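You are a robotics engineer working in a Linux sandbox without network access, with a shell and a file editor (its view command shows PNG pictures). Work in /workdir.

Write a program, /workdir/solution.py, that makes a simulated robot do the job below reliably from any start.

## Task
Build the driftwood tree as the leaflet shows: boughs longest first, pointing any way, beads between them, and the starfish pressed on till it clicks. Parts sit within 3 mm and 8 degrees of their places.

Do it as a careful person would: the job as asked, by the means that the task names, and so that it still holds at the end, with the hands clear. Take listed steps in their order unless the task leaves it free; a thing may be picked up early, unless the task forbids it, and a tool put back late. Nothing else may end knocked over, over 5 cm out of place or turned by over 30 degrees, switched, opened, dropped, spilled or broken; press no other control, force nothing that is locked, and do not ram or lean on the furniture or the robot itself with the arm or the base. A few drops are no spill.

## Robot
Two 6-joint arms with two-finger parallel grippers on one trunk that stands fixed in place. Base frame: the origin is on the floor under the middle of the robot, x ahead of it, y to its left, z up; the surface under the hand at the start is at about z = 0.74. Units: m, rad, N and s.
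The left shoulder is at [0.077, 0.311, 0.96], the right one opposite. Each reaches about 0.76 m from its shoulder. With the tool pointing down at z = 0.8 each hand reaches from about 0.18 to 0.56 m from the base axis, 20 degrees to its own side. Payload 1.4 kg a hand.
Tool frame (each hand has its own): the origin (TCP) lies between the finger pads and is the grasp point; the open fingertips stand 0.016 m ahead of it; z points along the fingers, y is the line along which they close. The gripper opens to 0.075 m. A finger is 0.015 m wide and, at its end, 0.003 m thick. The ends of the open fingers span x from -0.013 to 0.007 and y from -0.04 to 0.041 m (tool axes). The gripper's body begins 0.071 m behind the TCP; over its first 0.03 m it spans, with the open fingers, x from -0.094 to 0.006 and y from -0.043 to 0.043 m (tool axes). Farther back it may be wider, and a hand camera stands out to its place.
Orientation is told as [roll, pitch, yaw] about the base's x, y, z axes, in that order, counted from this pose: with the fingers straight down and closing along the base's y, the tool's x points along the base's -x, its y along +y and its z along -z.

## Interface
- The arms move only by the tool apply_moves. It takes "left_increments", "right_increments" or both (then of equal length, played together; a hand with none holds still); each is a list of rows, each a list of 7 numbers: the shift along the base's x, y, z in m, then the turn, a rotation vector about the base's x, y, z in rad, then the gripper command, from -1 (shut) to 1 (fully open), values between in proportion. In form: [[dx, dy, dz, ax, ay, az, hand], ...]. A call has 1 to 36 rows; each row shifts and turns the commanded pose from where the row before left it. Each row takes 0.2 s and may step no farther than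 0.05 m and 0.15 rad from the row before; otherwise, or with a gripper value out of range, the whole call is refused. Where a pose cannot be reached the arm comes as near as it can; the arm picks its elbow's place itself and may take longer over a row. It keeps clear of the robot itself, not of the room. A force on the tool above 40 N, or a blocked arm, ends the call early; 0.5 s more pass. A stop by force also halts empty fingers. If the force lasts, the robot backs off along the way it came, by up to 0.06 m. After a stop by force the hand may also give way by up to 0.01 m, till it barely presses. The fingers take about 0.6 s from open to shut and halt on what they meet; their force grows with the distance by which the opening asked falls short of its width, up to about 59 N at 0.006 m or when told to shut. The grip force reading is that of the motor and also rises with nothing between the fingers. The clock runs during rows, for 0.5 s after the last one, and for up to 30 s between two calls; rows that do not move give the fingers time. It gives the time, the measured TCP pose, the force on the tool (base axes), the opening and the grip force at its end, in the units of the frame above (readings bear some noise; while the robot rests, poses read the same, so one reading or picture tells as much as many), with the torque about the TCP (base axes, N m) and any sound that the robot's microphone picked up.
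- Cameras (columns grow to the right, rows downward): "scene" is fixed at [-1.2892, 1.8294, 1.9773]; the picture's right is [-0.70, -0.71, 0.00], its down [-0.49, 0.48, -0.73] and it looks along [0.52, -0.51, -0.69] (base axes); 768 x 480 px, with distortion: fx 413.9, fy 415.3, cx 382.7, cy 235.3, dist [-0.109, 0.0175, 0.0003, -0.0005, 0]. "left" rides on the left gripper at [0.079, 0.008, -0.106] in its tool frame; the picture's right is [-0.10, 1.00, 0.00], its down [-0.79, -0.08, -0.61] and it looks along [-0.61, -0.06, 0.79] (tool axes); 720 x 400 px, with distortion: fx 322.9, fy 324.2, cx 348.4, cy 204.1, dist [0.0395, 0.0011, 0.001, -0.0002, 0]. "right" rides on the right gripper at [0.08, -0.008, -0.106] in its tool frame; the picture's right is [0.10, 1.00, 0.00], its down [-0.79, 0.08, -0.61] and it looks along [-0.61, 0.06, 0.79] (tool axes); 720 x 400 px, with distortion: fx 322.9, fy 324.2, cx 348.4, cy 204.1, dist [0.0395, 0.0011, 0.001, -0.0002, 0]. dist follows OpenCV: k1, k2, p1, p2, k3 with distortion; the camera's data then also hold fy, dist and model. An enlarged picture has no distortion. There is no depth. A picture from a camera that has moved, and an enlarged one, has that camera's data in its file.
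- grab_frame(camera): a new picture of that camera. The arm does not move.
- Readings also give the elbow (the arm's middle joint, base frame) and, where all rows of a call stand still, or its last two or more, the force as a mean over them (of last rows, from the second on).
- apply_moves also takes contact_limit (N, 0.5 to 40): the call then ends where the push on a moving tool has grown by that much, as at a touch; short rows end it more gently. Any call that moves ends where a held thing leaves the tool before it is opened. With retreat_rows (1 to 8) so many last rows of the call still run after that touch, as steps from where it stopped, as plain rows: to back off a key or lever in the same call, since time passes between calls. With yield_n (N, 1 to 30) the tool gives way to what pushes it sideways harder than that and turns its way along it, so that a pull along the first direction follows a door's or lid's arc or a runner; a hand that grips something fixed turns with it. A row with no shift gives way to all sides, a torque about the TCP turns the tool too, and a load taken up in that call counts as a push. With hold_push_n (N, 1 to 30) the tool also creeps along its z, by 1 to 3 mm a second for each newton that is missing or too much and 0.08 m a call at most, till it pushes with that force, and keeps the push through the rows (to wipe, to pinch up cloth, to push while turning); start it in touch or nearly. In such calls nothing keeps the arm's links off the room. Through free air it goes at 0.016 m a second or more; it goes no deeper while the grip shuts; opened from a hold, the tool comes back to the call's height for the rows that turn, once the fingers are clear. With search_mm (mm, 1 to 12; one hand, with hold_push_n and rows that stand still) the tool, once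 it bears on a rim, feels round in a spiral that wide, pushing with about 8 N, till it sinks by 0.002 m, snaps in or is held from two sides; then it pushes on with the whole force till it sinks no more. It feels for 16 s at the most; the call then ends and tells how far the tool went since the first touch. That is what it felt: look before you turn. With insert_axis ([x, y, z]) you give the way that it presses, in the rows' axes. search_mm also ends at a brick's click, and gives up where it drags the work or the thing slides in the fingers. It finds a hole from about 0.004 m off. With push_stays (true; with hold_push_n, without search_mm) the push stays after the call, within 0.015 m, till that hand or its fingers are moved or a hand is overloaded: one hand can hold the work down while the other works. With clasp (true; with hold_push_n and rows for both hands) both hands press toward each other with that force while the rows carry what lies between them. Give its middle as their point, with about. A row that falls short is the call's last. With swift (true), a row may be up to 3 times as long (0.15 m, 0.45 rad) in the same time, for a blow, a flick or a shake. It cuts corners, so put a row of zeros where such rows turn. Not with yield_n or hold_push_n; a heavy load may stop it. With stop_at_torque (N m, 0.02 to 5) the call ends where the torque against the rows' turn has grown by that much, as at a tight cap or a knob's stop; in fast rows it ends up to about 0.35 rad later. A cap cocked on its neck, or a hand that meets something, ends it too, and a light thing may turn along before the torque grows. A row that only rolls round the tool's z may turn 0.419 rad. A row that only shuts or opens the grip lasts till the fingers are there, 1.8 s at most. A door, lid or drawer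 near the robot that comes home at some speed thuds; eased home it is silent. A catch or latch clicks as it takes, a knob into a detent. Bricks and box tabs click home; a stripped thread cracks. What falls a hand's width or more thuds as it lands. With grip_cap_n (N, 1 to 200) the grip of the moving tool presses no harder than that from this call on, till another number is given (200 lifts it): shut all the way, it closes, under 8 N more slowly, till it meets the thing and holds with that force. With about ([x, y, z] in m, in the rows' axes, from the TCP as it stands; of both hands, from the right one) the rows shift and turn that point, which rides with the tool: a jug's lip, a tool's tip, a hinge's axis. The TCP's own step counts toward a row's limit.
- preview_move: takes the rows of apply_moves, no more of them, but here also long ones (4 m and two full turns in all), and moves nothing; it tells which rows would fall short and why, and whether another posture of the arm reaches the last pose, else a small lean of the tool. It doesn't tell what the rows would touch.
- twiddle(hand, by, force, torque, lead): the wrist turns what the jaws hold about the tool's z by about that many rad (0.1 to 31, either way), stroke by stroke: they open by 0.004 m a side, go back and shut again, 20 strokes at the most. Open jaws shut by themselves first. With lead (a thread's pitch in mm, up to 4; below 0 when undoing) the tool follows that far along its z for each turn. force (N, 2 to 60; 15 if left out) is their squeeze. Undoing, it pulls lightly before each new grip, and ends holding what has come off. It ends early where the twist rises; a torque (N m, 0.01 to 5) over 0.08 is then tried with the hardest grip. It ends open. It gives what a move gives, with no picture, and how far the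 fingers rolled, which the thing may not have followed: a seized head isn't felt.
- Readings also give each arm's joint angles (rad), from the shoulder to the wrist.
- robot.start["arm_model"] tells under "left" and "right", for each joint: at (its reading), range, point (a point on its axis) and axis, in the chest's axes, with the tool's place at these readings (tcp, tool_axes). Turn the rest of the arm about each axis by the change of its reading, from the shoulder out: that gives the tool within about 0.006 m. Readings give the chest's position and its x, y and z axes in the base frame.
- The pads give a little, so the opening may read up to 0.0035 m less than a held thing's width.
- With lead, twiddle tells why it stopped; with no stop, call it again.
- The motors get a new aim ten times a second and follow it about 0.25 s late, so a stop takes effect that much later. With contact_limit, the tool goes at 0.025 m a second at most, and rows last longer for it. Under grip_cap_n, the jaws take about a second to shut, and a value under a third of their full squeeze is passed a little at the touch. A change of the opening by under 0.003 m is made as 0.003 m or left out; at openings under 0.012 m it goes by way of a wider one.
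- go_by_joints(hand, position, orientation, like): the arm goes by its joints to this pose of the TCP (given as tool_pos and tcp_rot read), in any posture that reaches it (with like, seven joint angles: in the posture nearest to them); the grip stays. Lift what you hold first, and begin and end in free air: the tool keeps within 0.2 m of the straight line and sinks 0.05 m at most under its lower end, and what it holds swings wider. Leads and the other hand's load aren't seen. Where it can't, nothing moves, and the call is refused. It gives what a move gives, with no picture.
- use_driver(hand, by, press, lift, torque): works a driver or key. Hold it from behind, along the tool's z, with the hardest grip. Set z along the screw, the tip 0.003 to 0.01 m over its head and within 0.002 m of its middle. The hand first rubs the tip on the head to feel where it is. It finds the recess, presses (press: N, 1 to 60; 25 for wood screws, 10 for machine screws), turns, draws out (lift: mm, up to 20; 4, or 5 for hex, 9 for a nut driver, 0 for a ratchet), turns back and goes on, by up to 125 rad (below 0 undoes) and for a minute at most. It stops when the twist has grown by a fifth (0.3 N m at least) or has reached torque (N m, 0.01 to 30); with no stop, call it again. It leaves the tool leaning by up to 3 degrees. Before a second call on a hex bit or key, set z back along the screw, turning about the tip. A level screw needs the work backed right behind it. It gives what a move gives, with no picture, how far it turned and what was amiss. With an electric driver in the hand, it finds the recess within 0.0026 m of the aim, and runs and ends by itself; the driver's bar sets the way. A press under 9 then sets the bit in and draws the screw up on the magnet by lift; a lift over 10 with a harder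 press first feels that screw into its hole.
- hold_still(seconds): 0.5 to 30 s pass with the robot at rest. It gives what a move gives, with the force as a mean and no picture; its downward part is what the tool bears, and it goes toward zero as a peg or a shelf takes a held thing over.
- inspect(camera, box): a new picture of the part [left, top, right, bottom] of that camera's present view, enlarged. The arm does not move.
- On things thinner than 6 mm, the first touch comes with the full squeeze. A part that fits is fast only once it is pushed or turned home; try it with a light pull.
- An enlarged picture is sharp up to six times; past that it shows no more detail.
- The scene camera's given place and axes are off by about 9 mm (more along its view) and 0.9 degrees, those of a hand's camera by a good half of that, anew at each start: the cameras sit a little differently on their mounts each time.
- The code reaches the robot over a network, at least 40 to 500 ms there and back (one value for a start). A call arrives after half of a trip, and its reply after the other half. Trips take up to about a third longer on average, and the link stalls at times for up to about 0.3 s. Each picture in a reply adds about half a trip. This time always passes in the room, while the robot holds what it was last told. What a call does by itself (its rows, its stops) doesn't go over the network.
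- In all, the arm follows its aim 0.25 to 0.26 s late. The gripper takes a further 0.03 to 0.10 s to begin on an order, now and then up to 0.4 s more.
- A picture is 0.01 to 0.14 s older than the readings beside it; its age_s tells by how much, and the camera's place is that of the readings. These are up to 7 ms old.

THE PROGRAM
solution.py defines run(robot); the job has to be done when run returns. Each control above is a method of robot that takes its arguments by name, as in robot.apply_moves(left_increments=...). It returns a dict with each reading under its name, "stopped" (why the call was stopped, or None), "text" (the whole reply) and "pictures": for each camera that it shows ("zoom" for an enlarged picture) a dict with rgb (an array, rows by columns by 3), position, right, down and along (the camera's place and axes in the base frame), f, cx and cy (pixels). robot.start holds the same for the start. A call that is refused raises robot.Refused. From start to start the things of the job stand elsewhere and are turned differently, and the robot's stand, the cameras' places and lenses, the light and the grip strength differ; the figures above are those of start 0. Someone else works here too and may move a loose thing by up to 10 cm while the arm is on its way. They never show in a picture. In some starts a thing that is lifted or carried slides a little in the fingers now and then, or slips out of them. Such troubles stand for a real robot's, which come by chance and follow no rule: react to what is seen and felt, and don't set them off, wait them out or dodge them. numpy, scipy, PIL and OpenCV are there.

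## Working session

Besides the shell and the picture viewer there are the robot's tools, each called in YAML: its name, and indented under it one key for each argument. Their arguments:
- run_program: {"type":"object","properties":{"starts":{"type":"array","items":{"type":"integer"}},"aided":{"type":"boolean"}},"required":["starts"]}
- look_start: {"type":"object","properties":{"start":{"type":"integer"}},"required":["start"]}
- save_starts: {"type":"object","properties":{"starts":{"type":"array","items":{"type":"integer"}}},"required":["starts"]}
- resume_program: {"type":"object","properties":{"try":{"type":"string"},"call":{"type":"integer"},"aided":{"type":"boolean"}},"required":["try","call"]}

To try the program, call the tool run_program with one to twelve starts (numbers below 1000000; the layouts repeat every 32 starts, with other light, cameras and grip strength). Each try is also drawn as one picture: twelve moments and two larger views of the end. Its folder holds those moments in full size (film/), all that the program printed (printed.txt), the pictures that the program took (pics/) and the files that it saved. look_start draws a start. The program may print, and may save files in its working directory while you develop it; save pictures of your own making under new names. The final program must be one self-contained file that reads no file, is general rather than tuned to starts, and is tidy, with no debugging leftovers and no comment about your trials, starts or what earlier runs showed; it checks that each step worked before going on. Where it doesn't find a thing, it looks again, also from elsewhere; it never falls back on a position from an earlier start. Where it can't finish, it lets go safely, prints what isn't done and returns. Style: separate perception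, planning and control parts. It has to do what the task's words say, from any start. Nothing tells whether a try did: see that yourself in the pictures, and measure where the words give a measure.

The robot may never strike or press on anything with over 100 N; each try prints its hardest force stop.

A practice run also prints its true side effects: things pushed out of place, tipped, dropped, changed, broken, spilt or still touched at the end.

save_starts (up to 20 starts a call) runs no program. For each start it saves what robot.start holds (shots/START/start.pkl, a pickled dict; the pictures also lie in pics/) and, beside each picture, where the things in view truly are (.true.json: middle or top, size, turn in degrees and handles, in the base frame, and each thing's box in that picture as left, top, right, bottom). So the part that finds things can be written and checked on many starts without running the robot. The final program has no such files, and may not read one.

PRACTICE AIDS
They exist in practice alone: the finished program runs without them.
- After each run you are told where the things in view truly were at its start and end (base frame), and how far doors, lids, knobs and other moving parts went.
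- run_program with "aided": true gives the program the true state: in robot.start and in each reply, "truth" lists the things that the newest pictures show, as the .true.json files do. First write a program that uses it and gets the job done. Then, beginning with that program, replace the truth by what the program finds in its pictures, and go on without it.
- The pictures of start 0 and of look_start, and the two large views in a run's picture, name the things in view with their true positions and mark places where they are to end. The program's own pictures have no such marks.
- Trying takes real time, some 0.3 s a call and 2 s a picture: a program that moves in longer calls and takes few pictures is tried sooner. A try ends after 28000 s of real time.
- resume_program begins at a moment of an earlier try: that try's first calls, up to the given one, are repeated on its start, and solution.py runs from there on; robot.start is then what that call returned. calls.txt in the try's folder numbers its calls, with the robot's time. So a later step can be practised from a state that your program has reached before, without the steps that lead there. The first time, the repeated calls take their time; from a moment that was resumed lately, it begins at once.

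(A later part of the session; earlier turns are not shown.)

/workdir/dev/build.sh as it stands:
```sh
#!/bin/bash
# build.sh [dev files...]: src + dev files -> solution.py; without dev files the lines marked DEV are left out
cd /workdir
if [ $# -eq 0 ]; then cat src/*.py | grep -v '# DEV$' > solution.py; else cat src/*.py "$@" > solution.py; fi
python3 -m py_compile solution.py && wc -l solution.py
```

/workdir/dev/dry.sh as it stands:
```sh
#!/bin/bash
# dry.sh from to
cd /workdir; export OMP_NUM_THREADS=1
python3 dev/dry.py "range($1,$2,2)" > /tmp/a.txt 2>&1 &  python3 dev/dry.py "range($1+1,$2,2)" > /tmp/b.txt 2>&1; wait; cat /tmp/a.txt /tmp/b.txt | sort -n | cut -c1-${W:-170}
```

```bash
cd /workdir; timeout 500 dev/dry.sh 0 4; dev/build.sh; grep -n "DEV\|truth\|pickle\|globals" solution.py; awk 'length>140{print FILENAME": "FNR}' solution.py; diff dev/sol_final_c.py solution.py; cp solution.py dev/sol_final_d.py; rm -rf dev/src_final_d; cp -r src dev/src_final_d
```

```text
0 OK 34 30s (relay star@15) lean0
1 OK 34 33s (relay star@15) lean0
2 OK 34 30s (relay star@15) lean0
3 OK 34 34s (relay star@15) noview:look_down:<genex lean0
2351 solution.py
706,707c706,707
<     maps = [blurred((doubled * np.exp(-2j * angle)).real.clip(0).astype(np.float32) ** 3, 1.0) for angle in np.arange(20) * 9 * DEG]
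<     facing = np.array([cv2.dilate(each, np.ones((4, 4)))[::2, ::2] for each in maps])
---
>     maps = (blurred((doubled * np.exp(-2j * angle)).real.clip(0).astype(np.float32) ** 3, 1.0) for angle in np.arange(20) * 9 * DEG)
>     facing = np.array([cv2.dilate(each, np.ones((4, 4)))[::2, ::2].copy() for each in maps])
740c740
<     scores = np.zeros(told.shape, np.float32)
---
>     scores, (points, normals) = np.zeros(told.shape, np.float32), star_outline(2)
742,747c742,748
<         rows, columns = np.nonzero(where)
<         points, normals = star_outline(2)
<         shifts = (points[:, :1] * across + points[:, 1:] * rising[where]) / 0.002
<         ways = np.angle(1j * (normals[:, 1:] * across - normals[:, :1] * rising[where])) / (9 * DEG)
<         cells = np.round([ways, rows + shifts.real, columns + shifts.imag]).astype(int)
<         score[where] = facing.flat[np.ravel_multi_index(cells, facing.shape, "wrap")].mean(0) - clutter[where]
---
>         (rows, columns), up, total = np.nonzero(where), rising[where], 0.0
>         for point, normal in zip(points, normals):
>             shift = (point[0] * across + point[1] * up) / 0.002
>             way = np.angle(1j * (normal[1] * across - normal[0] * up)) / (9 * DEG)
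>             cells = np.round([way, rows + shift.real, columns + shift.imag]).astype(int)
>             total = total + facing.flat[np.ravel_multi_index(cells, facing.shape, "wrap")]
>         score[where] = total / len(points) - clutter[where]
1165d1165
<         beads = [part.pose.p for part in self.parts if part.kind in BEAD_COLOURS]
1168c1168,1170
<                 part.reaches += bough_reaches(view, part.pose.p, bearing(part.pose.R[:, 0]), beads)
---
>                 others = [place for other in self.parts if other is not part and (other.certain or other.kind in BEAD_COLOURS)
>                           for place in other.pose @ other.balls()[:, :3]]
>                 part.reaches += bough_reaches(view, part.pose.p, bearing(part.pose.R[:, 0]), others)
1170a1173,1180
>     @property
>     def boughs(self):
>         return [part for part in self.parts if part.kind == "bough"]
> 
>     @property
>     def lengths_left(self):
>         return np.array(BOUGH_LENGTHS[sum(part.kind == "bough" for part in self.tree):])
> 
1173,1174c1183
<         boughs = [part for part in self.parts if part.kind == "bough" and part.reaches]
<         lengths = np.array(BOUGH_LENGTHS[sum(part.kind == "bough" for part in self.tree):])
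---
>         boughs, lengths = [part for part in self.boughs if part.reaches], self.lengths_left
1183a1193,1206
>     def doubled_boughs(self):
>         """A bough that has been moved may be known in both its places. Gives the spare ones, and those that are about as long."""
>         pairs = self.sort_boughs()
>         spare = [part.length for part in self.boughs if part not in pairs.values() and len(self.boughs) > len(self.lengths_left)]
>         return [part for part in self.boughs if any(abs(part.length - length) < 0.012 for length in spare)]
> 
>     def infer_odd_boughs(self):
>         """Boughs that lie too close to others to be measured well must have the lengths that are left over."""
>         pairs = self.sort_boughs()
>         odd = [part for part in self.boughs if part.certain and part not in pairs.values()]
>         lengths = [length for length in self.lengths_left if length not in pairs]
>         for part, length in zip(sorted(odd, key=lambda part: -part.length), lengths) if len(odd) == len(lengths) else ():
>             part.reaches = [length / 2] * 10
> 
2098,2099c2121,2122
<         wanted = bench.wanted()
<         for part in [part for part in bench.parts if not part.certain and (part in wanted or part.kind == "star")]:
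---
>         wanted, doubled = bench.wanted(), bench.doubled_boughs()
>         for part in [part for part in bench.parts if part in doubled or not part.certain and (part in wanted or part.kind == "star")]:
2102a2126
>             bench.infer_odd_boughs()
```

```bash
cd /workdir && cmp solution.py dev/sol_final_d.py && echo same && wc solution.py && free -m
```

```text
same
  2351  14538 119843 solution.py
               total        used        free      shared  buff/cache   available
Mem:            3984         342        3613          13         283        3642
Swap:              0           0           0
```

run_program:
  starts: [163,171,174,186,162,164]
  aided: false

```text
start 163: the program ran to its end; ended at 1823 s after 650 calls; force stops 0; side effects: none; picture: runs/067_start163/film.png
truly, at the start (base frame, m): driftwood bough middle [0.498, -0.188, 0.755], turned 3.0 degrees; teal glass bead middle [0.432, 0.313, 0.754], turned -111.0 degrees; driftwood bough middle [0.499, 0.474, 0.755], turned -23.0 degrees; teal glass bead middle [0.423, -0.131, 0.754], turned -89.0 degrees; driftwood bough middle [0.483, 0.356, 0.755], turned -20.0 degrees; teal glass bead middle [0.394, 0.452, 0.754], turned -111.0 degrees; driftwood bough middle [0.533, -0.072, 0.755], turned 3.0 degrees; green glass bead middle [0.412, -0.073, 0.754], turned -89.0 degrees; driftwood bough middle [0.543, -0.129, 0.755], turned -1.0 degrees; green glass bead middle [0.37, 0.399, 0.754], turned -111.0 degrees; driftwood bough middle [0.529, 0.4, 0.755], turned -20.0 degrees; white glass bead middle [0.445, 0.432, 0.754], turned -111.0 degrees; driftwood bough middle [0.558, -0.013, 0.755], turned 3.0 degrees; white glass bead middle [0.371, 0.336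, 0.754], turned -111.0 degrees; driftwood bough middle [0.504, 0.285, 0.755], turned -23.0 degrees; starfish topper middle [0.357, 0.01, 0.748], turned -165.0 degrees
truly, at the end (base frame, m): driftwood bough middle [0.458, 0.146, 0.777], turned 52.0 degrees; teal glass bead middle [0.458, 0.144, 0.816], turned -134.0 degrees; driftwood bough middle [0.458, 0.144, 0.803], turned -21.0 degrees; teal glass bead middle [0.458, 0.144, 0.841], turned -62.0 degrees; driftwood bough middle [0.458, 0.145, 0.829], turned -25.0 degrees; teal glass bead middle [0.458, 0.145, 0.79], turned -157.0 degrees; driftwood bough middle [0.458, 0.145, 0.854], turned -26.0 degrees; green glass bead middle [0.458, 0.145, 0.893], turned -63.0 degrees; driftwood bough middle [0.459, 0.146, 0.88], turned -23.0 degrees; green glass bead middle [0.458, 0.146, 0.867], turned -150.0 degrees; driftwood bough middle [0.458, 0.145, 0.906], turned -22.0 degrees; white glass bead middle [0.457, 0.145, 0.945], turned -151.0 degrees; white glass bead middle [0.458, 0.144, 0.919], turned -135.0 degrees; driftwood bough middle [0.457, 0.145, 0.958], turned -24.0 degrees; starfish topper middle [0.459, 0.145, 1.003], turned 146.0 degrees; left driftwood board middle [0.468, 0.393, 0.744], turned -111.0 degrees
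The tree is built, and the starfish has clicked home.

start 171: the program ran to its end; ended at 1796 s after 635 calls; force stops 0; side effects: none; picture: runs/067_start171/film.png
truly, at the start (base frame, m): driftwood bough middle [0.418, -0.136, 0.755], turned 2.0 degrees; teal glass bead middle [0.41, 0.355, 0.754], turned -92.0 degrees; driftwood bough middle [0.42, 0.528, 0.755], turned -4.0 degrees; teal glass bead middle [0.343, -0.079, 0.754], turned -90.0 degrees; driftwood bough middle [0.443, 0.412, 0.755], turned -1.0 degrees; teal glass bead middle [0.328, 0.473, 0.754], turned -92.0 degrees; driftwood bough middle [0.454, -0.021, 0.755], turned 2.0 degrees; green glass bead middle [0.352, -0.032, 0.754], turned -69.0 degrees; driftwood bough middle [0.463, -0.079, 0.755], turned -2.0 degrees; green glass bead middle [0.322, 0.416, 0.754], turned -92.0 degrees; driftwood bough middle [0.473, 0.469, 0.755], turned -1.0 degrees; white glass bead middle [0.383, 0.472, 0.754], turned -92.0 degrees; driftwood bough middle [0.48, 0.037, 0.755], turned 2.0 degrees; white glass bead middle [0.345, 0.357, 0.754], turned -92.0 degrees; driftwood bough middle [0.486, 0.352, 0.755], turned -4.0 degrees; starfish topper middle [0.378, 0.073, 0.753], turned -161.0 degrees
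truly, at the end (base frame, m): driftwood bough middle [0.409, 0.195, 0.777], turned -15.0 degrees; teal glass bead middle [0.409, 0.195, 0.841], turned -119.0 degrees; driftwood bough middle [0.408, 0.195, 0.803], turned -17.0 degrees; teal glass bead middle [0.408, 0.195, 0.79], turned -51.0 degrees; driftwood bough middle [0.409, 0.195, 0.829], turned -19.0 degrees; teal glass bead middle [0.409, 0.195, 0.816], turned -142.0 degrees; driftwood bough middle [0.409, 0.194, 0.854], turned -21.0 degrees; green glass bead middle [0.409, 0.195, 0.867], turned -38.0 degrees; driftwood bough middle [0.408, 0.195, 0.88], turned -17.0 degrees; green glass bead middle [0.408, 0.194, 0.893], turned -148.0 degrees; driftwood bough middle [0.408, 0.195, 0.906], turned -16.0 degrees; white glass bead middle [0.408, 0.195, 0.945], turned -136.0 degrees; driftwood bough middle [0.408, 0.195, 0.932], turned -16.0 degrees; white glass bead middle [0.408, 0.195, 0.919], turned -121.0 degrees; driftwood bough middle [0.408, 0.195, 0.958], turned -17.0 degrees; starfish topper middle [0.408, 0.194, 1.003], turned 70.0 degrees
With 0 parts on the rod: the bough's hole and the rod are not to be seen together.
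The tree is built, and the starfish has clicked home.

start 174: the program ran to its end; ended at 1523 s after 531 calls; force stops 0; side effects: none; picture: runs/067_start174/film.png
truly, at the start (base frame, m): driftwood bough middle [0.425, -0.135, 0.755], turned -4.0 degrees; teal glass bead middle [0.407, 0.375, 0.754], turned -83.0 degrees; driftwood bough middle [0.392, 0.548, 0.755], turned 5.0 degrees; teal glass bead middle [0.356, -0.07, 0.754], turned -96.0 degrees; driftwood bough middle [0.432, 0.436, 0.755], turned 8.0 degrees; teal glass bead middle [0.309, 0.48, 0.754], turned -83.0 degrees; driftwood bough middle [0.473, -0.024, 0.755], turned -4.0 degrees; green glass bead middle [0.352, -0.011, 0.754], turned -96.0 degrees; driftwood bough middle [0.476, -0.082, 0.755], turned -8.0 degrees; green glass bead middle [0.312, 0.422, 0.754], turned -83.0 degrees; driftwood bough middle [0.453, 0.497, 0.755], turned 8.0 degrees; white glass bead middle [0.364, 0.486, 0.754], turned -83.0 degrees; driftwood bough middle [0.505, 0.031, 0.755], turned -4.0 degrees; white glass bead middle [0.353, 0.384, 0.754], turned 106.0 degrees; driftwood bough middle [0.483, 0.383, 0.755], turned 5.0 degrees; starfish topper middle [0.327, 0.051, 0.755], turned -135.0 degrees
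truly, at the end (base frame, m): driftwood bough middle [0.408, 0.195, 0.777], turned -15.0 degrees; teal glass bead middle [0.408, 0.195, 0.841], turned -119.0 degrees; driftwood bough middle [0.408, 0.195, 0.803], turned -17.0 degrees; teal glass bead middle [0.408, 0.195, 0.79], turned -60.0 degrees; driftwood bough middle [0.409, 0.195, 0.829], turned -18.0 degrees; teal glass bead middle [0.408, 0.194, 0.816], turned -152.0 degrees; driftwood bough middle [0.409, 0.195, 0.854], turned -21.0 degrees; green glass bead middle [0.408, 0.195, 0.867], turned -91.0 degrees; driftwood bough middle [0.408, 0.196, 0.88], turned -16.0 degrees; green glass bead middle [0.407, 0.195, 0.893], turned -140.0 degrees; driftwood bough middle [0.408, 0.195, 0.906], turned -15.0 degrees; white glass bead middle [0.407, 0.195, 0.945], turned -130.0 degrees; driftwood bough middle [0.408, 0.195, 0.932], turned -16.0 degrees; white glass bead middle [0.408, 0.195, 0.919], turned 74.0 degrees; driftwood bough middle [0.408, 0.195, 0.958], turned -18.0 degrees; starfish topper middle [0.409, 0.195, 1.003], turned -176.0 degrees
The tree is built, and the starfish has clicked home.

start 186: the program ran to its end; ended at 1950 s after 621 calls; force stops 1, the hardest at 40 N; side effects: none; picture: runs/067_start186/film.png
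truly, at the start (base frame, m): driftwood bough middle [0.518, -0.248, 0.755], turned 5.0 degrees; teal glass bead middle [0.525, 0.278, 0.754], turned -81.0 degrees; driftwood bough middle [0.504, 0.45, 0.755], turned 7.0 degrees; teal glass bead middle [0.44, -0.195, 0.754], turned -87.0 degrees; driftwood bough middle [0.548, 0.34, 0.755], turned 10.0 degrees; teal glass bead middle [0.424, 0.38, 0.754], turned -81.0 degrees; driftwood bough middle [0.548, -0.131, 0.755], turned 5.0 degrees; green glass bead middle [0.427, -0.137, 0.754], turned -87.0 degrees; driftwood bough middle [0.56, -0.188, 0.755], turned 1.0 degrees; green glass bead middle [0.429, 0.322, 0.754], turned -81.0 degrees; driftwood bough middle [0.567, 0.401, 0.755], turned 10.0 degrees; white glass bead middle [0.478, 0.388, 0.754], turned -81.0 degrees; driftwood bough middle [0.571, -0.072, 0.755], turned 5.0 degrees; white glass bead middle [0.461, 0.268, 0.754], turned -81.0 degrees; driftwood bough middle [0.601, 0.289, 0.755], turned 7.0 degrees; starfish topper middle [0.459, -0.08, 0.783], turned -87.0 degrees
truly, at the end (base frame, m): driftwood bough middle [0.508, 0.095, 0.777], turned 45.0 degrees; teal glass bead middle [0.508, 0.096, 0.79], turned -99.0 degrees; driftwood bough middle [0.508, 0.094, 0.803], turned -24.0 degrees; teal glass bead middle [0.509, 0.095, 0.816], turned -57.0 degrees; driftwood bough middle [0.509, 0.095, 0.829], turned -26.0 degrees; teal glass bead middle [0.508, 0.095, 0.841], turned -129.0 degrees; driftwood bough middle [0.508, 0.095, 0.854], turned 39.0 degrees; green glass bead middle [0.508, 0.096, 0.893], turned -61.0 degrees; driftwood bough middle [0.508, 0.095, 0.88], turned 40.0 degrees; green glass bead middle [0.508, 0.094, 0.867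], turned -109.0 degrees; driftwood bough middle [0.509, 0.095, 0.906], turned -24.0 degrees; white glass bead middle [0.508, 0.094, 0.945], turned -125.0 degrees; driftwood bough middle [0.508, 0.095, 0.932], turned -21.0 degrees; white glass bead middle [0.508, 0.095, 0.919], turned -94.0 degrees; driftwood bough middle [0.507, 0.095, 0.958], turned -24.0 degrees; starfish topper middle [0.509, 0.095, 1.003], turned 149.0 degrees
With 1 parts on the rod: the fingers have no good grip on the teal.
The tree is built, and the starfish has clicked home.

start 162: the program ran to its end; ended at 1658 s after 609 calls; force stops 0; side effects: none; picture: runs/067_start162/film.png
truly, at the start (base frame, m): driftwood bough middle [0.505, -0.323, 0.755], turned -9.0 degrees; teal glass bead middle [0.523, 0.151, 0.754], turned -84.0 degrees; driftwood bough middle [0.51, 0.324, 0.755], turned 4.0 degrees; teal glass bead middle [0.442, -0.252, 0.754], turned -101.0 degrees; driftwood bough middle [0.549, 0.212, 0.755], turned 7.0 degrees; teal glass bead middle [0.426, 0.258, 0.754], turned -84.0 degrees; driftwood bough middle [0.562, -0.217, 0.755], turned -9.0 degrees; green glass bead middle [0.444, -0.193, 0.754], turned -101.0 degrees; driftwood bough middle [0.56, -0.275, 0.755], turned -13.0 degrees; green glass bead middle [0.428, 0.2, 0.754], turned -84.0 degrees; driftwood bough middle [0.571, 0.272, 0.755], turned 7.0 degrees; white glass bead middle [0.481, 0.263, 0.754], turned -84.0 degrees; driftwood bough middle [0.599, -0.165, 0.755], turned -9.0 degrees; white glass bead middle [0.458, 0.144, 0.754], turned -84.0 degrees; driftwood bough middle [0.599, 0.158, 0.755], turned 4.0 degrees; starfish topper middle [0.433, -0.137, 0.756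], turned -172.0 degrees
truly, at the end (base frame, m): driftwood bough middle [0.507, -0.005, 0.777], turned 36.0 degrees; teal glass bead middle [0.508, -0.005, 0.841], turned -102.0 degrees; driftwood bough middle [0.508, -0.006, 0.803], turned -33.0 degrees; teal glass bead middle [0.508, -0.006, 0.79], turned -78.0 degrees; driftwood bough middle [0.508, -0.005, 0.829], turned -36.0 degrees; teal glass bead middle [0.508, -0.006, 0.816], turned -103.0 degrees; driftwood bough middle [0.508, -0.005, 0.854], turned 30.0 degrees; green glass bead middle [0.508, -0.004, 0.867], turned -124.0 degrees; driftwood bough middle [0.508, -0.005, 0.88], turned 35.0 degrees; green glass bead middle [0.507, -0.005, 0.893], turned -101.0 degrees; driftwood bough middle [0.508, -0.005, 0.906], turned -33.0 degrees; white glass bead middle [0.508, -0.005, 0.945], turned -111.0 degrees; driftwood bough middle [0.508, -0.004, 0.932], turned 37.0 degrees; white glass bead middle [0.509, -0.005, 0.919], turned -101.0 degrees; driftwood bough middle [0.508, -0.005, 0.958], turned -33.0 degrees; starfish topper middle [0.508, -0.006, 1.003], turned 118.0 degrees
The tree is built, and the starfish has clicked home.

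start 164: the program ran to its end; ended at 1651 s after 605 calls; force stops 0; side effects: none; picture: runs/067_start164/film.png
truly, at the start (base frame, m): driftwood bough middle [0.481, -0.242, 0.755], turned -4.0 degrees; teal glass bead middle [0.443, 0.245, 0.754], turned -117.0 degrees; driftwood bough middle [0.469, 0.421, 0.755], turned -4.0 degrees; teal glass bead middle [0.405, -0.183, 0.754], turned 31.0 degrees; driftwood bough middle [0.492, 0.305, 0.755], turned -1.0 degrees; teal glass bead middle [0.365, 0.36, 0.754], turned -136.0 degrees; driftwood bough middle [0.529, -0.132, 0.755], turned -4.0 degrees; green glass bead middle [0.409, -0.118, 0.754], turned -96.0 degrees; driftwood bough middle [0.532, -0.19, 0.755], turned -8.0 degrees; green glass bead middle [0.371, 0.309, 0.754], turned -92.0 degrees; driftwood bough middle [0.522, 0.362, 0.755], turned -1.0 degrees; white glass bead middle [0.432, 0.365, 0.754], turned -92.0 degrees; driftwood bough middle [0.562, -0.077, 0.755], turned -4.0 degrees; white glass bead middle [0.393, 0.251, 0.754], turned -92.0 degrees; driftwood bough middle [0.535, 0.245, 0.755], turned -4.0 degrees; starfish topper middle [0.364, -0.046, 0.751], turned 98.0 degrees
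truly, at the end (base frame, m): driftwood bough middle [0.458, 0.095, 0.777], turned 47.0 degrees; teal glass bead middle [0.458, 0.094, 0.816], turned -138.0 degrees; driftwood bough middle [0.457, 0.095, 0.803], turned -26.0 degrees; teal glass bead middle [0.458, 0.094, 0.841], turned 63.0 degrees; driftwood bough middle [0.458, 0.095, 0.829], turned -28.0 degrees; teal glass bead middle [0.458, 0.095, 0.79], turned -175.0 degrees; driftwood bough middle [0.458, 0.095, 0.854], turned 42.0 degrees; green glass bead middle [0.458, 0.096, 0.893], turned -72.0 degrees; driftwood bough middle [0.458, 0.096, 0.88], turned 45.0 degrees; green glass bead middle [0.459, 0.095, 0.867], turned -121.0 degrees; driftwood bough middle [0.459, 0.095, 0.906], turned -25.0 degrees; white glass bead middle [0.458, 0.095, 0.945], turned -134.0 degrees; driftwood bough middle [0.458, 0.095, 0.932], turned -20.0 degrees; white glass bead middle [0.458, 0.096, 0.919], turned -110.0 degrees; driftwood bough middle [0.458, 0.095, 0.958], turned -26.0 degrees; starfish topper middle [0.38, 0.092, 0.754], turned 10.0 degrees
With 15 parts on the rod: the right arm was stopped on its way.
With 15 parts on the rod: the star has slipped out of the right hand.
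With 15 parts on the rod: the next star cannot be taken as it lies.
With 15 parts on the rod: the next star cannot be taken as it lies.
With 15 parts on the rod: the next star cannot be taken as it lies.
With 15 parts on the rod: the next star cannot be taken as it lies.
With 15 parts on the rod: the next star cannot be taken as it lies.
With 15 parts on the rod: the next star cannot be taken as it lies.
With 15 parts on the rod: the next star cannot be taken as it lies.
With 15 parts on the rod: the next star cannot be taken as it lies.
With 15 parts on the rod: the next star cannot be taken as it lies.
With 15 parts on the rod: the next star cannot be taken as it lies.
With 15 parts on the rod: the next star cannot be taken as it lies.
With 15 parts on the rod: the next star cannot be taken as it lies.
Not done: star, pressing the starfish home.
```

```bash
cd /workdir; ls runs/067_start164 | head; ls runs/067_start164/pics | wc -l; tail -75 runs/067_start164/calls.txt | cut -c1-260
```

```text
calls.txt
film
film.png
pics
printed.txt
solution.py
344
531 1490.2 s inspect
532 1497.7 s apply_moves
533 1502.1 s apply_moves
534 1502.2 s inspect
535 1505.5 s apply_moves
536 1505.5 s inspect
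537 1509.6 s apply_moves
538 1509.7 s inspect
539 1514.0 s apply_moves
540 1514.1 s inspect
541 1517.3 s apply_moves
542 1517.5 s inspect
543 1521.5 s apply_moves
544 1521.6 s inspect
545 1526.3 s apply_moves
546 1526.3 s inspect
547 1529.6 s apply_moves
548 1529.8 s inspect
549 1533.9 s apply_moves
550 1534.0 s inspect
551 1538.6 s apply_moves
552 1538.7 s inspect
553 1542.0 s apply_moves
554 1542.0 s inspect
555 1546.1 s apply_moves
556 1546.2 s inspect
557 1550.9 s apply_moves
558 1551.0 s inspect
559 1554.2 s apply_moves
560 1554.3 s inspect
561 1558.4 s apply_moves
562 1558.4 s inspect
563 1563.2 s apply_moves
564 1563.2 s inspect
565 1566.5 s apply_moves
566 1566.6 s inspect
567 1570.7 s apply_moves
568 1570.7 s inspect
569 1575.4 s apply_moves
570 1575.5 s inspect
571 1578.8 s apply_moves
572 1578.8 s inspect
573 1582.9 s apply_moves
574 1583.0 s inspect
575 1587.8 s apply_moves
576 1587.9 s inspect
577 1591.2 s apply_moves
578 1591.2 s inspect
579 1595.3 s apply_moves
580 1595.4 s inspect
581 1600.2 s apply_moves
582 1600.3 s inspect
583 1603.6 s apply_moves
584 1603.7 s inspect
585 1607.8 s apply_moves
586 1607.8 s inspect
587 1612.6 s apply_moves
588 1612.7 s inspect
589 1616.1 s apply_moves
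590 1616.2 s inspect
591 1620.2 s apply_moves
592 1620.3 s inspect
593 1624.9 s apply_moves
594 1625.0 s inspect
595 1628.2 s apply_moves
596 1628.3 s inspect
597 1632.4 s apply_moves
598 1632.5 s inspect
599 1637.2 s apply_moves
600 1637.3 s inspect
601 1640.6 s apply_moves
602 1640.7 s inspect
603 1644.7 s apply_moves
604 1644.8 s inspect
605 1651.1 s apply_moves
```

View /workdir/runs/067_start164/film.png

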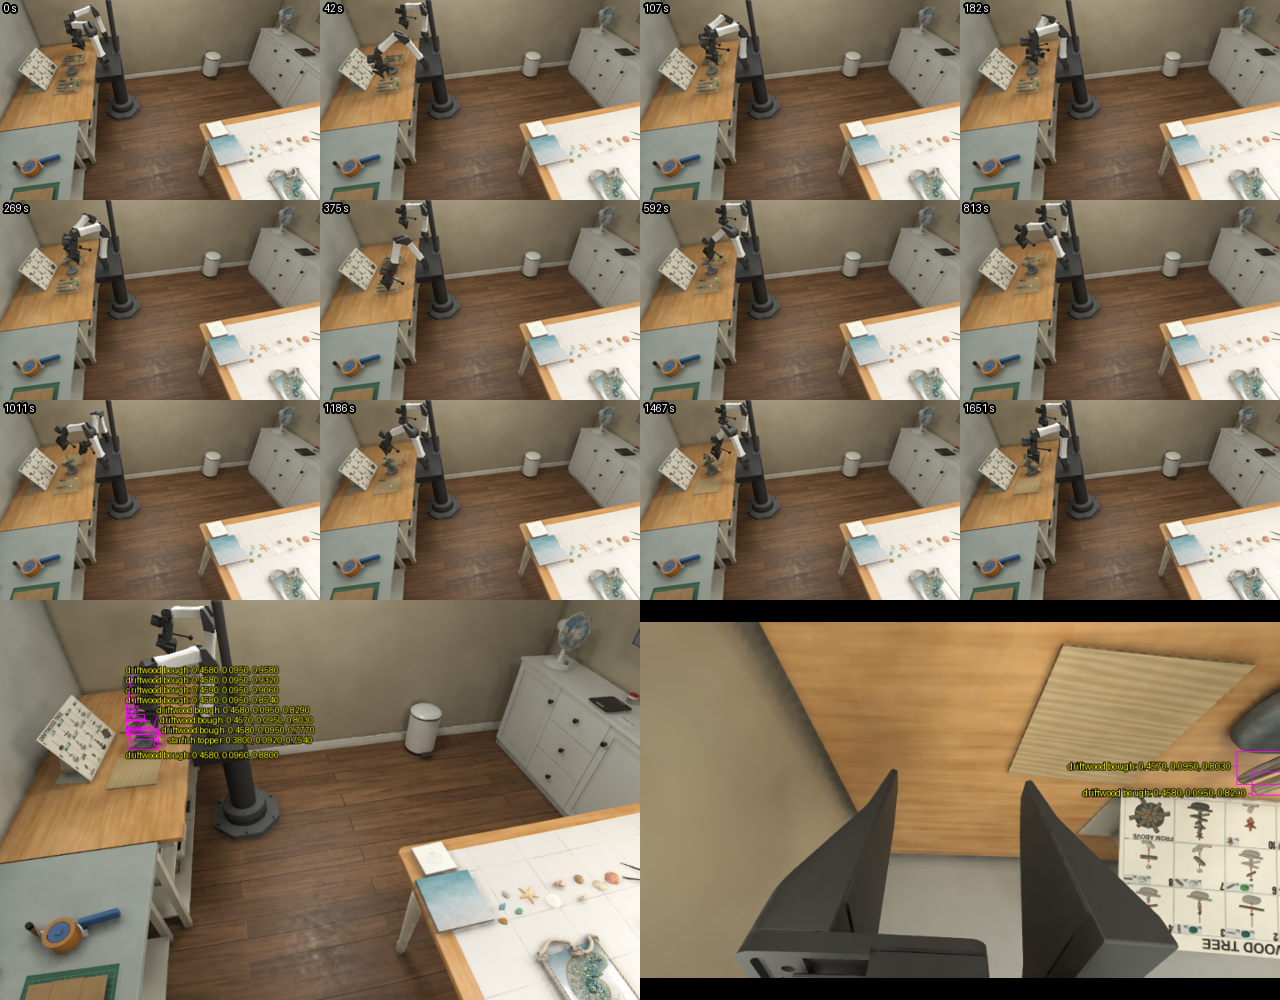

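```bash
cd /workdir && cat src/i_job.py
```

```text
# ======================================================================================
# The job
# ======================================================================================

TRIES = 14  # for each step
SEARCHES = 3  # of the whole table that may be in vain
PRESSES = (20, 25, 30)  # the forces with which the starfish is pressed, one after the other
SQUEEZES = {"bough": 60, "star": 15, "bead": 20}


class Builder:
    def __init__(self, robot):
        self.mishaps = (Setback, robot.Refused, ValueError, IndexError)  # the last two, of a picture that shows nothing usable
        self.bench = Bench()
        self.crew = Crew(robot, self.bench)
        self.scout = Scout(self.crew)
        self.last_seen = WORK_MIDDLE  # where a part that has gone missing was last
        self.vain_searches = 0
        self.surveyed = self.clicked = False

    # ---- choosing a part ----

    def choose(self):
        """A plan for the next part, or for one that has to be moved first."""
        bench = self.bench
        wanted, doubled = bench.wanted(), bench.doubled_boughs()
        for part in [part for part in bench.parts if part in doubled or not part.certain and (part in wanted or part.kind == "star")]:
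            self.scout.examine(part)
        if not bench.wanted() and not self.scout.search(self.last_seen, bench.wanted):
            self.vain_searches += 1
            bench.infer_odd_boughs()
            raise Setback(f"the next {bench.next_kind} is not to be found")
        plan = plan_next(self.crew.arms, bench)
        if plan is None:
            places = np.array([part.pose.p for part in bench.wanted()])
            for part in bench.parts:
                part.failures.clear()
            for part in [part for part in bench.parts if np.linalg.norm(places - part.pose.p, axis=1).min() < 0.12]:
                self.scout.examine(part)
            raise Setback(f"the next {bench.next_kind} cannot be taken as it lies")
        if not plan.part.certain:
            self.scout.examine(plan.part)
            return self.choose()
        return plan

    # ---- taking it, and laying it down ----

    def confirm(self, part, view):
        self.last_seen = part.pose.p
        if not self.scout.sight(part, view):
            part.certain = False
            raise Setback(f"the {part.kind} is not where it was")

    def take(self, hand, plan):
        bench, part, grasp = self.bench, plan.part, plan.grasp
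        hand.open(approach_opening(part))
        part.marks = []
        view = self.scout.look_before_taking(hand, part, facing(part.pose @ grasp))
        if view is not None:
            self.confirm(part, view)
        self.crew.go(hand, before_grasp(part.pose @ grasp))
        if not part.is_standing_star:  # which shows edge on from here
            self.confirm(part, hand.look(corners(part.pose.p, [0.045, 0.045, 0.008])))
        is_due = part in bench.wanted() or not plan.on_rod
        if not (is_due and can_reach(hand.arm, part, part.pose, grasp, shrunk(bench.blocks([part]), 0.002))):
            raise Setback(f"the {part.kind} does not lie as it seemed")
        tool = part.pose @ grasp
        part.certain = False
        hand.arrive(tool.shifted(UP * 0.022), np.array([0.0015, 0.0015, 0.006]), 3)
        hand.arrive(tool, 0.001, 3, leeway=0.004, contact_limit=8)
        hand.close_on(part, SQUEEZES.get(part.kind, SQUEEZES["bead"]))
        if not hand.holds_well:
            hand.open(approach_opening(part))
            raise Setback(f"the fingers have no good grip on the {part.kind}")
        bench.parts.remove(part)
        if part.kind == "bough":
            bench.vacated.append((part.pose.p - UP * part.height, bearing(part.pose.R[:, 0])))
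        hand.move(hand.pose.shifted(UP * APPROACH))

    def set_down(self, hand, goal):
        """Lowers the held part as it was grasped; if it has turned in the fingers since, the table turns it back.
        Tells whether it has got down."""
        tool = goal @ hand.grasp
        self.crew.go(hand, tool.shifted(UP * APPROACH))
        hand.arrive(tool.shifted(UP * 0.015), np.array([0.003, 0.003, 0.006]), 2, leeway=APPROACH, contact_limit=10)
        hand.move(tool.shifted(-UP * 0.002), contact_limit=5)
        return hand.pose.p[2] < tool.p[2] + 0.012

    def lay_down(self, hand, goal):
        part, is_put_back = hand.part, goal is hand.part.pose
        is_down = self.set_down(hand, goal)
        if not is_down and "robot's body" in hand.reply["text"]:
            goal = goal.shifted([0.012, 0, 0])
            is_down = self.set_down(hand, goal)
        if not (is_down or is_put_back):
            raise Setback(f"the {part.kind} does not get down to the table")
        part.pose, part.floor = goal, part.floor + goal.p[2] - part.pose.p[2]
        part.rests.append(goal)
        self.bench.parts.append(part)
        hand.open(approach_opening(part))
        hand.move(before_grasp(hand.pose))

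    # ---- on the rod ----

    def line_up(self, hand, axes):
        """Moves the held part till its hole is just over the rod's tip. Gives the tool's pose at which the two would meet."""
        tip = self.bench.tip
        for attempt in range(6):
            if hand.part.is_lying_star and attempt < 3:
                self.scout.gauge_lean(hand)
                axes = righted(hand.arm, axes, hand.held, hand.mouth, self.bench)
                if (axes @ hand.held.R)[2, 2] < np.cos(15 * DEG):
                    raise Setback("the starfish has turned too far in the fingers")
            self.scout.gauge(hand)
            offset = hand.pose @ hand.mouth - tip
            L('offset', offset * 1e3); tr()  # DEV
            meeting = Pose.placing(hand.mouth, tip, axes)
            is_over = np.linalg.norm(offset[:2]) < 0.0013 + 0.0002 * attempt and 0.002 < offset[2] < 2 * HOVER
            if is_over and hand.pose.is_near(meeting, np.inf, 2.5 * DEG):
                return meeting
            hand.arrive(meeting.shifted(UP * HOVER), np.array([0.0007, 0.0007, 0.004]), 2)
        raise Setback(f"the {hand.part.kind} cannot be lined up with the rod")

    @staticmethod
    def lower(hand, goal):
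        """Tells whether the hand has got down to `goal`. If not, it no longer pushes."""
        ran = hand.move(goal, contact_limit=6, pace=GENTLE / 2)
        if ran and hand.pose.p[2] > goal.p[2] + 0.007:
            L('wiggle', (hand.pose.p - goal.p) * 1e3)  # DEV
            ran = hand.wiggle(goal)
        lag = hand.pose.p - goal.p
        L('lower', lag * 1e3)  # DEV
        if ran and np.linalg.norm(lag) > 0.009:
            hand.move(hand.pose.shifted(UP * lag[2]))
        return np.linalg.norm(lag) <= 0.009

    def thread(self, hand, goal):
        bench, part = self.bench, hand.part
        meeting = Pose.placing(hand.mouth, bench.tip, (goal @ hand.grasp).R)
        fall = free_fall(hand.arm, part, hand.grasp, goal, bench, bench.blocks())
        self.crew.go(hand, meeting.shifted(UP * 3 * HOVER))
        for _ in range(2):
            hand.arrive(meeting.shifted(UP * 1.5 * HOVER), np.array([0.002, 0.002, 0.004]), 2)
            meeting = self.line_up(hand, meeting.R)
            if self.lower(hand, meeting.shifted(-UP * ENTRY)) or self.is_on_rod(hand) and not hand.holds_well:
                break
        else:
            hand.arrive(meeting.shifted(UP * 2 * HOVER), 0.004)
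            raise Setback(f"the {part.kind} does not go on the rod")
        self.crew.park(hand.other)
        depth = max(bench.tip[2] - (goal.p[2] - part.height) - fall, ENTRY)
        for stage in np.linspace(ENTRY, depth, int((depth - ENTRY) / 0.04 + 1.95))[1:]:
            if not self.lower(hand, meeting.shifted(-UP * stage)):
                break
        self.let_go(hand)

    def is_on_rod(self, hand):
        mouth = hand.pose @ hand.mouth
        return np.linalg.norm((mouth - self.bench.tip)[:2]) < 0.02 and mouth[2] < self.bench.tip[2] - 0.006

    def let_go(self, hand):
        """Opens the fingers, and sees whether what they had has become a part of the tree or where else it is."""
        bench, part, pose = self.bench, hand.part, hand.pose @ hand.held
        self.last_seen = pose.p
        hand.open(approach_opening(part))
        hand.withdraw()
        if np.linalg.norm((pose.p - bench.tip)[:2]) < 0.03:
            seat = ROD_TOP - STAR_SEAT if part.kind == "star" else bench.seat
            part.pose = Pose(bench.rod(seat + part.height), turn(UP * bearing(pose.R[:, 0])))
            bench.tree.append(part)
            if part.kind == "star" or self.scout.stack_reaches(hand, bench.seat, part.height / 2):
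                return
            bench.tree.pop()
        count = sum(other.kind == part.kind for other in bench.parts)
        self.scout.search(pose.p, lambda: sum(other.kind == part.kind for other in bench.parts) > count)

    def press_star(self):
        """Presses on the starfish's shoulders, harder each time, till it clicks."""
        bench, star = self.bench, self.bench.tree[-1]
        hand = self.crew.hand_of(plan_press(self.crew.arms, star, bench.blocks([star]))[0])
        self.crew.park(hand.other)
        seen = self.scout.star_on_rod(hand, star)
        tool = plan_press([hand.arm], star, bench.blocks([star]))[1]
        above, tolerance = tool.shifted(UP * 0.012), np.array([0.001, 0.001, 0.005])
        hand.open(STRADDLE)
        self.crew.go(hand, before_press(tool))
        hand.arrive(above, tolerance, 3)
        for force in PRESSES:
            hand.move(tool.shifted(-UP * 0.004))
            borne, self.clicked = hand.press(force)
            L('press', force, borne, self.clicked)  # DEV
            hand.arrive(above, tolerance * [3, 3, 1], 3)
            if self.clicked or not borne:
                break
        hand.move(before_press(tool))
        if not (self.clicked or borne or seen):
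            bench.tree.pop()
        if not self.clicked:
            raise Setback("the starfish has not clicked home")

    # ---- the whole ----

    def free_hands(self):
        """Puts down what the hands still hold after a setback."""
        for hand in self.crew.hands:
            if hand.part and (hand.emptied or self.is_on_rod(hand)):
                self.let_go(hand)
            elif hand.part:
                self.lay_down(hand, hand.part.pose)
            elif hand.pose.p[2] < BOARD_Z + APPROACH:
                hand.move(hand.pose.shifted(UP * APPROACH))

    def carry_out(self, plan):
        hand = self.crew.hand_of(plan.arm)
        try:
            self.take(hand, plan)
            (self.thread if plan.on_rod else self.lay_down)(hand, plan.goal)
        except Setback:
            plan.part.failures += [(plan.arm, pose @ plan.grasp) for pose in (plan.part.pose, plan.goal)]
            raise

    def step(self):
        self.free_hands()
        if not self.surveyed:
            self.scout.survey()
            self.surveyed = True
            self.bench.sort_boughs(); inventory(self); save(self)  # DEV
        elif len(self.bench.tree) == len(ORDER):
            self.press_star()
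        elif not self.bench.tip_certain:
            self.scout.locate_rod()
        else:
            plan = self.choose()
            L('plan', len(self.bench.tree), plan.part.kind, '%.3f' % plan.part.length, plan.part.pose.p, plan.arm.side, plan.on_rod, plan.grasp.p)  # DEV
            self.carry_out(plan)

    def attempt(self, action):
        try:
            action()
        except self.mishaps as mishap:
            print(f"With {len(self.bench.tree)} parts on the rod: {mishap}.")
            L('SETBACK', mishap)  # DEV

    def build(self):
        tries = collections.Counter()
        while not self.clicked and tries[len(self.bench.tree)] < TRIES and self.vain_searches < SEARCHES:
            tries[len(self.bench.tree)] += 1
            self.attempt(self.step)

    def clear_away(self):
        self.attempt(self.free_hands)
        for hand in self.crew.hands if self.bench.tip is not None else ():
            self.attempt(functools.partial(self.crew.park, hand))


def run(robot):
    builder = Builder(robot)
    builder.build()
    builder.clear_away()
    if builder.clicked:
        print("The tree is built, and the starfish has clicked home.")
    else:
        print("Not done:", *(f"{kind}," for kind in ORDER[len(builder.bench.tree):]), "pressing the starfish home.")
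```

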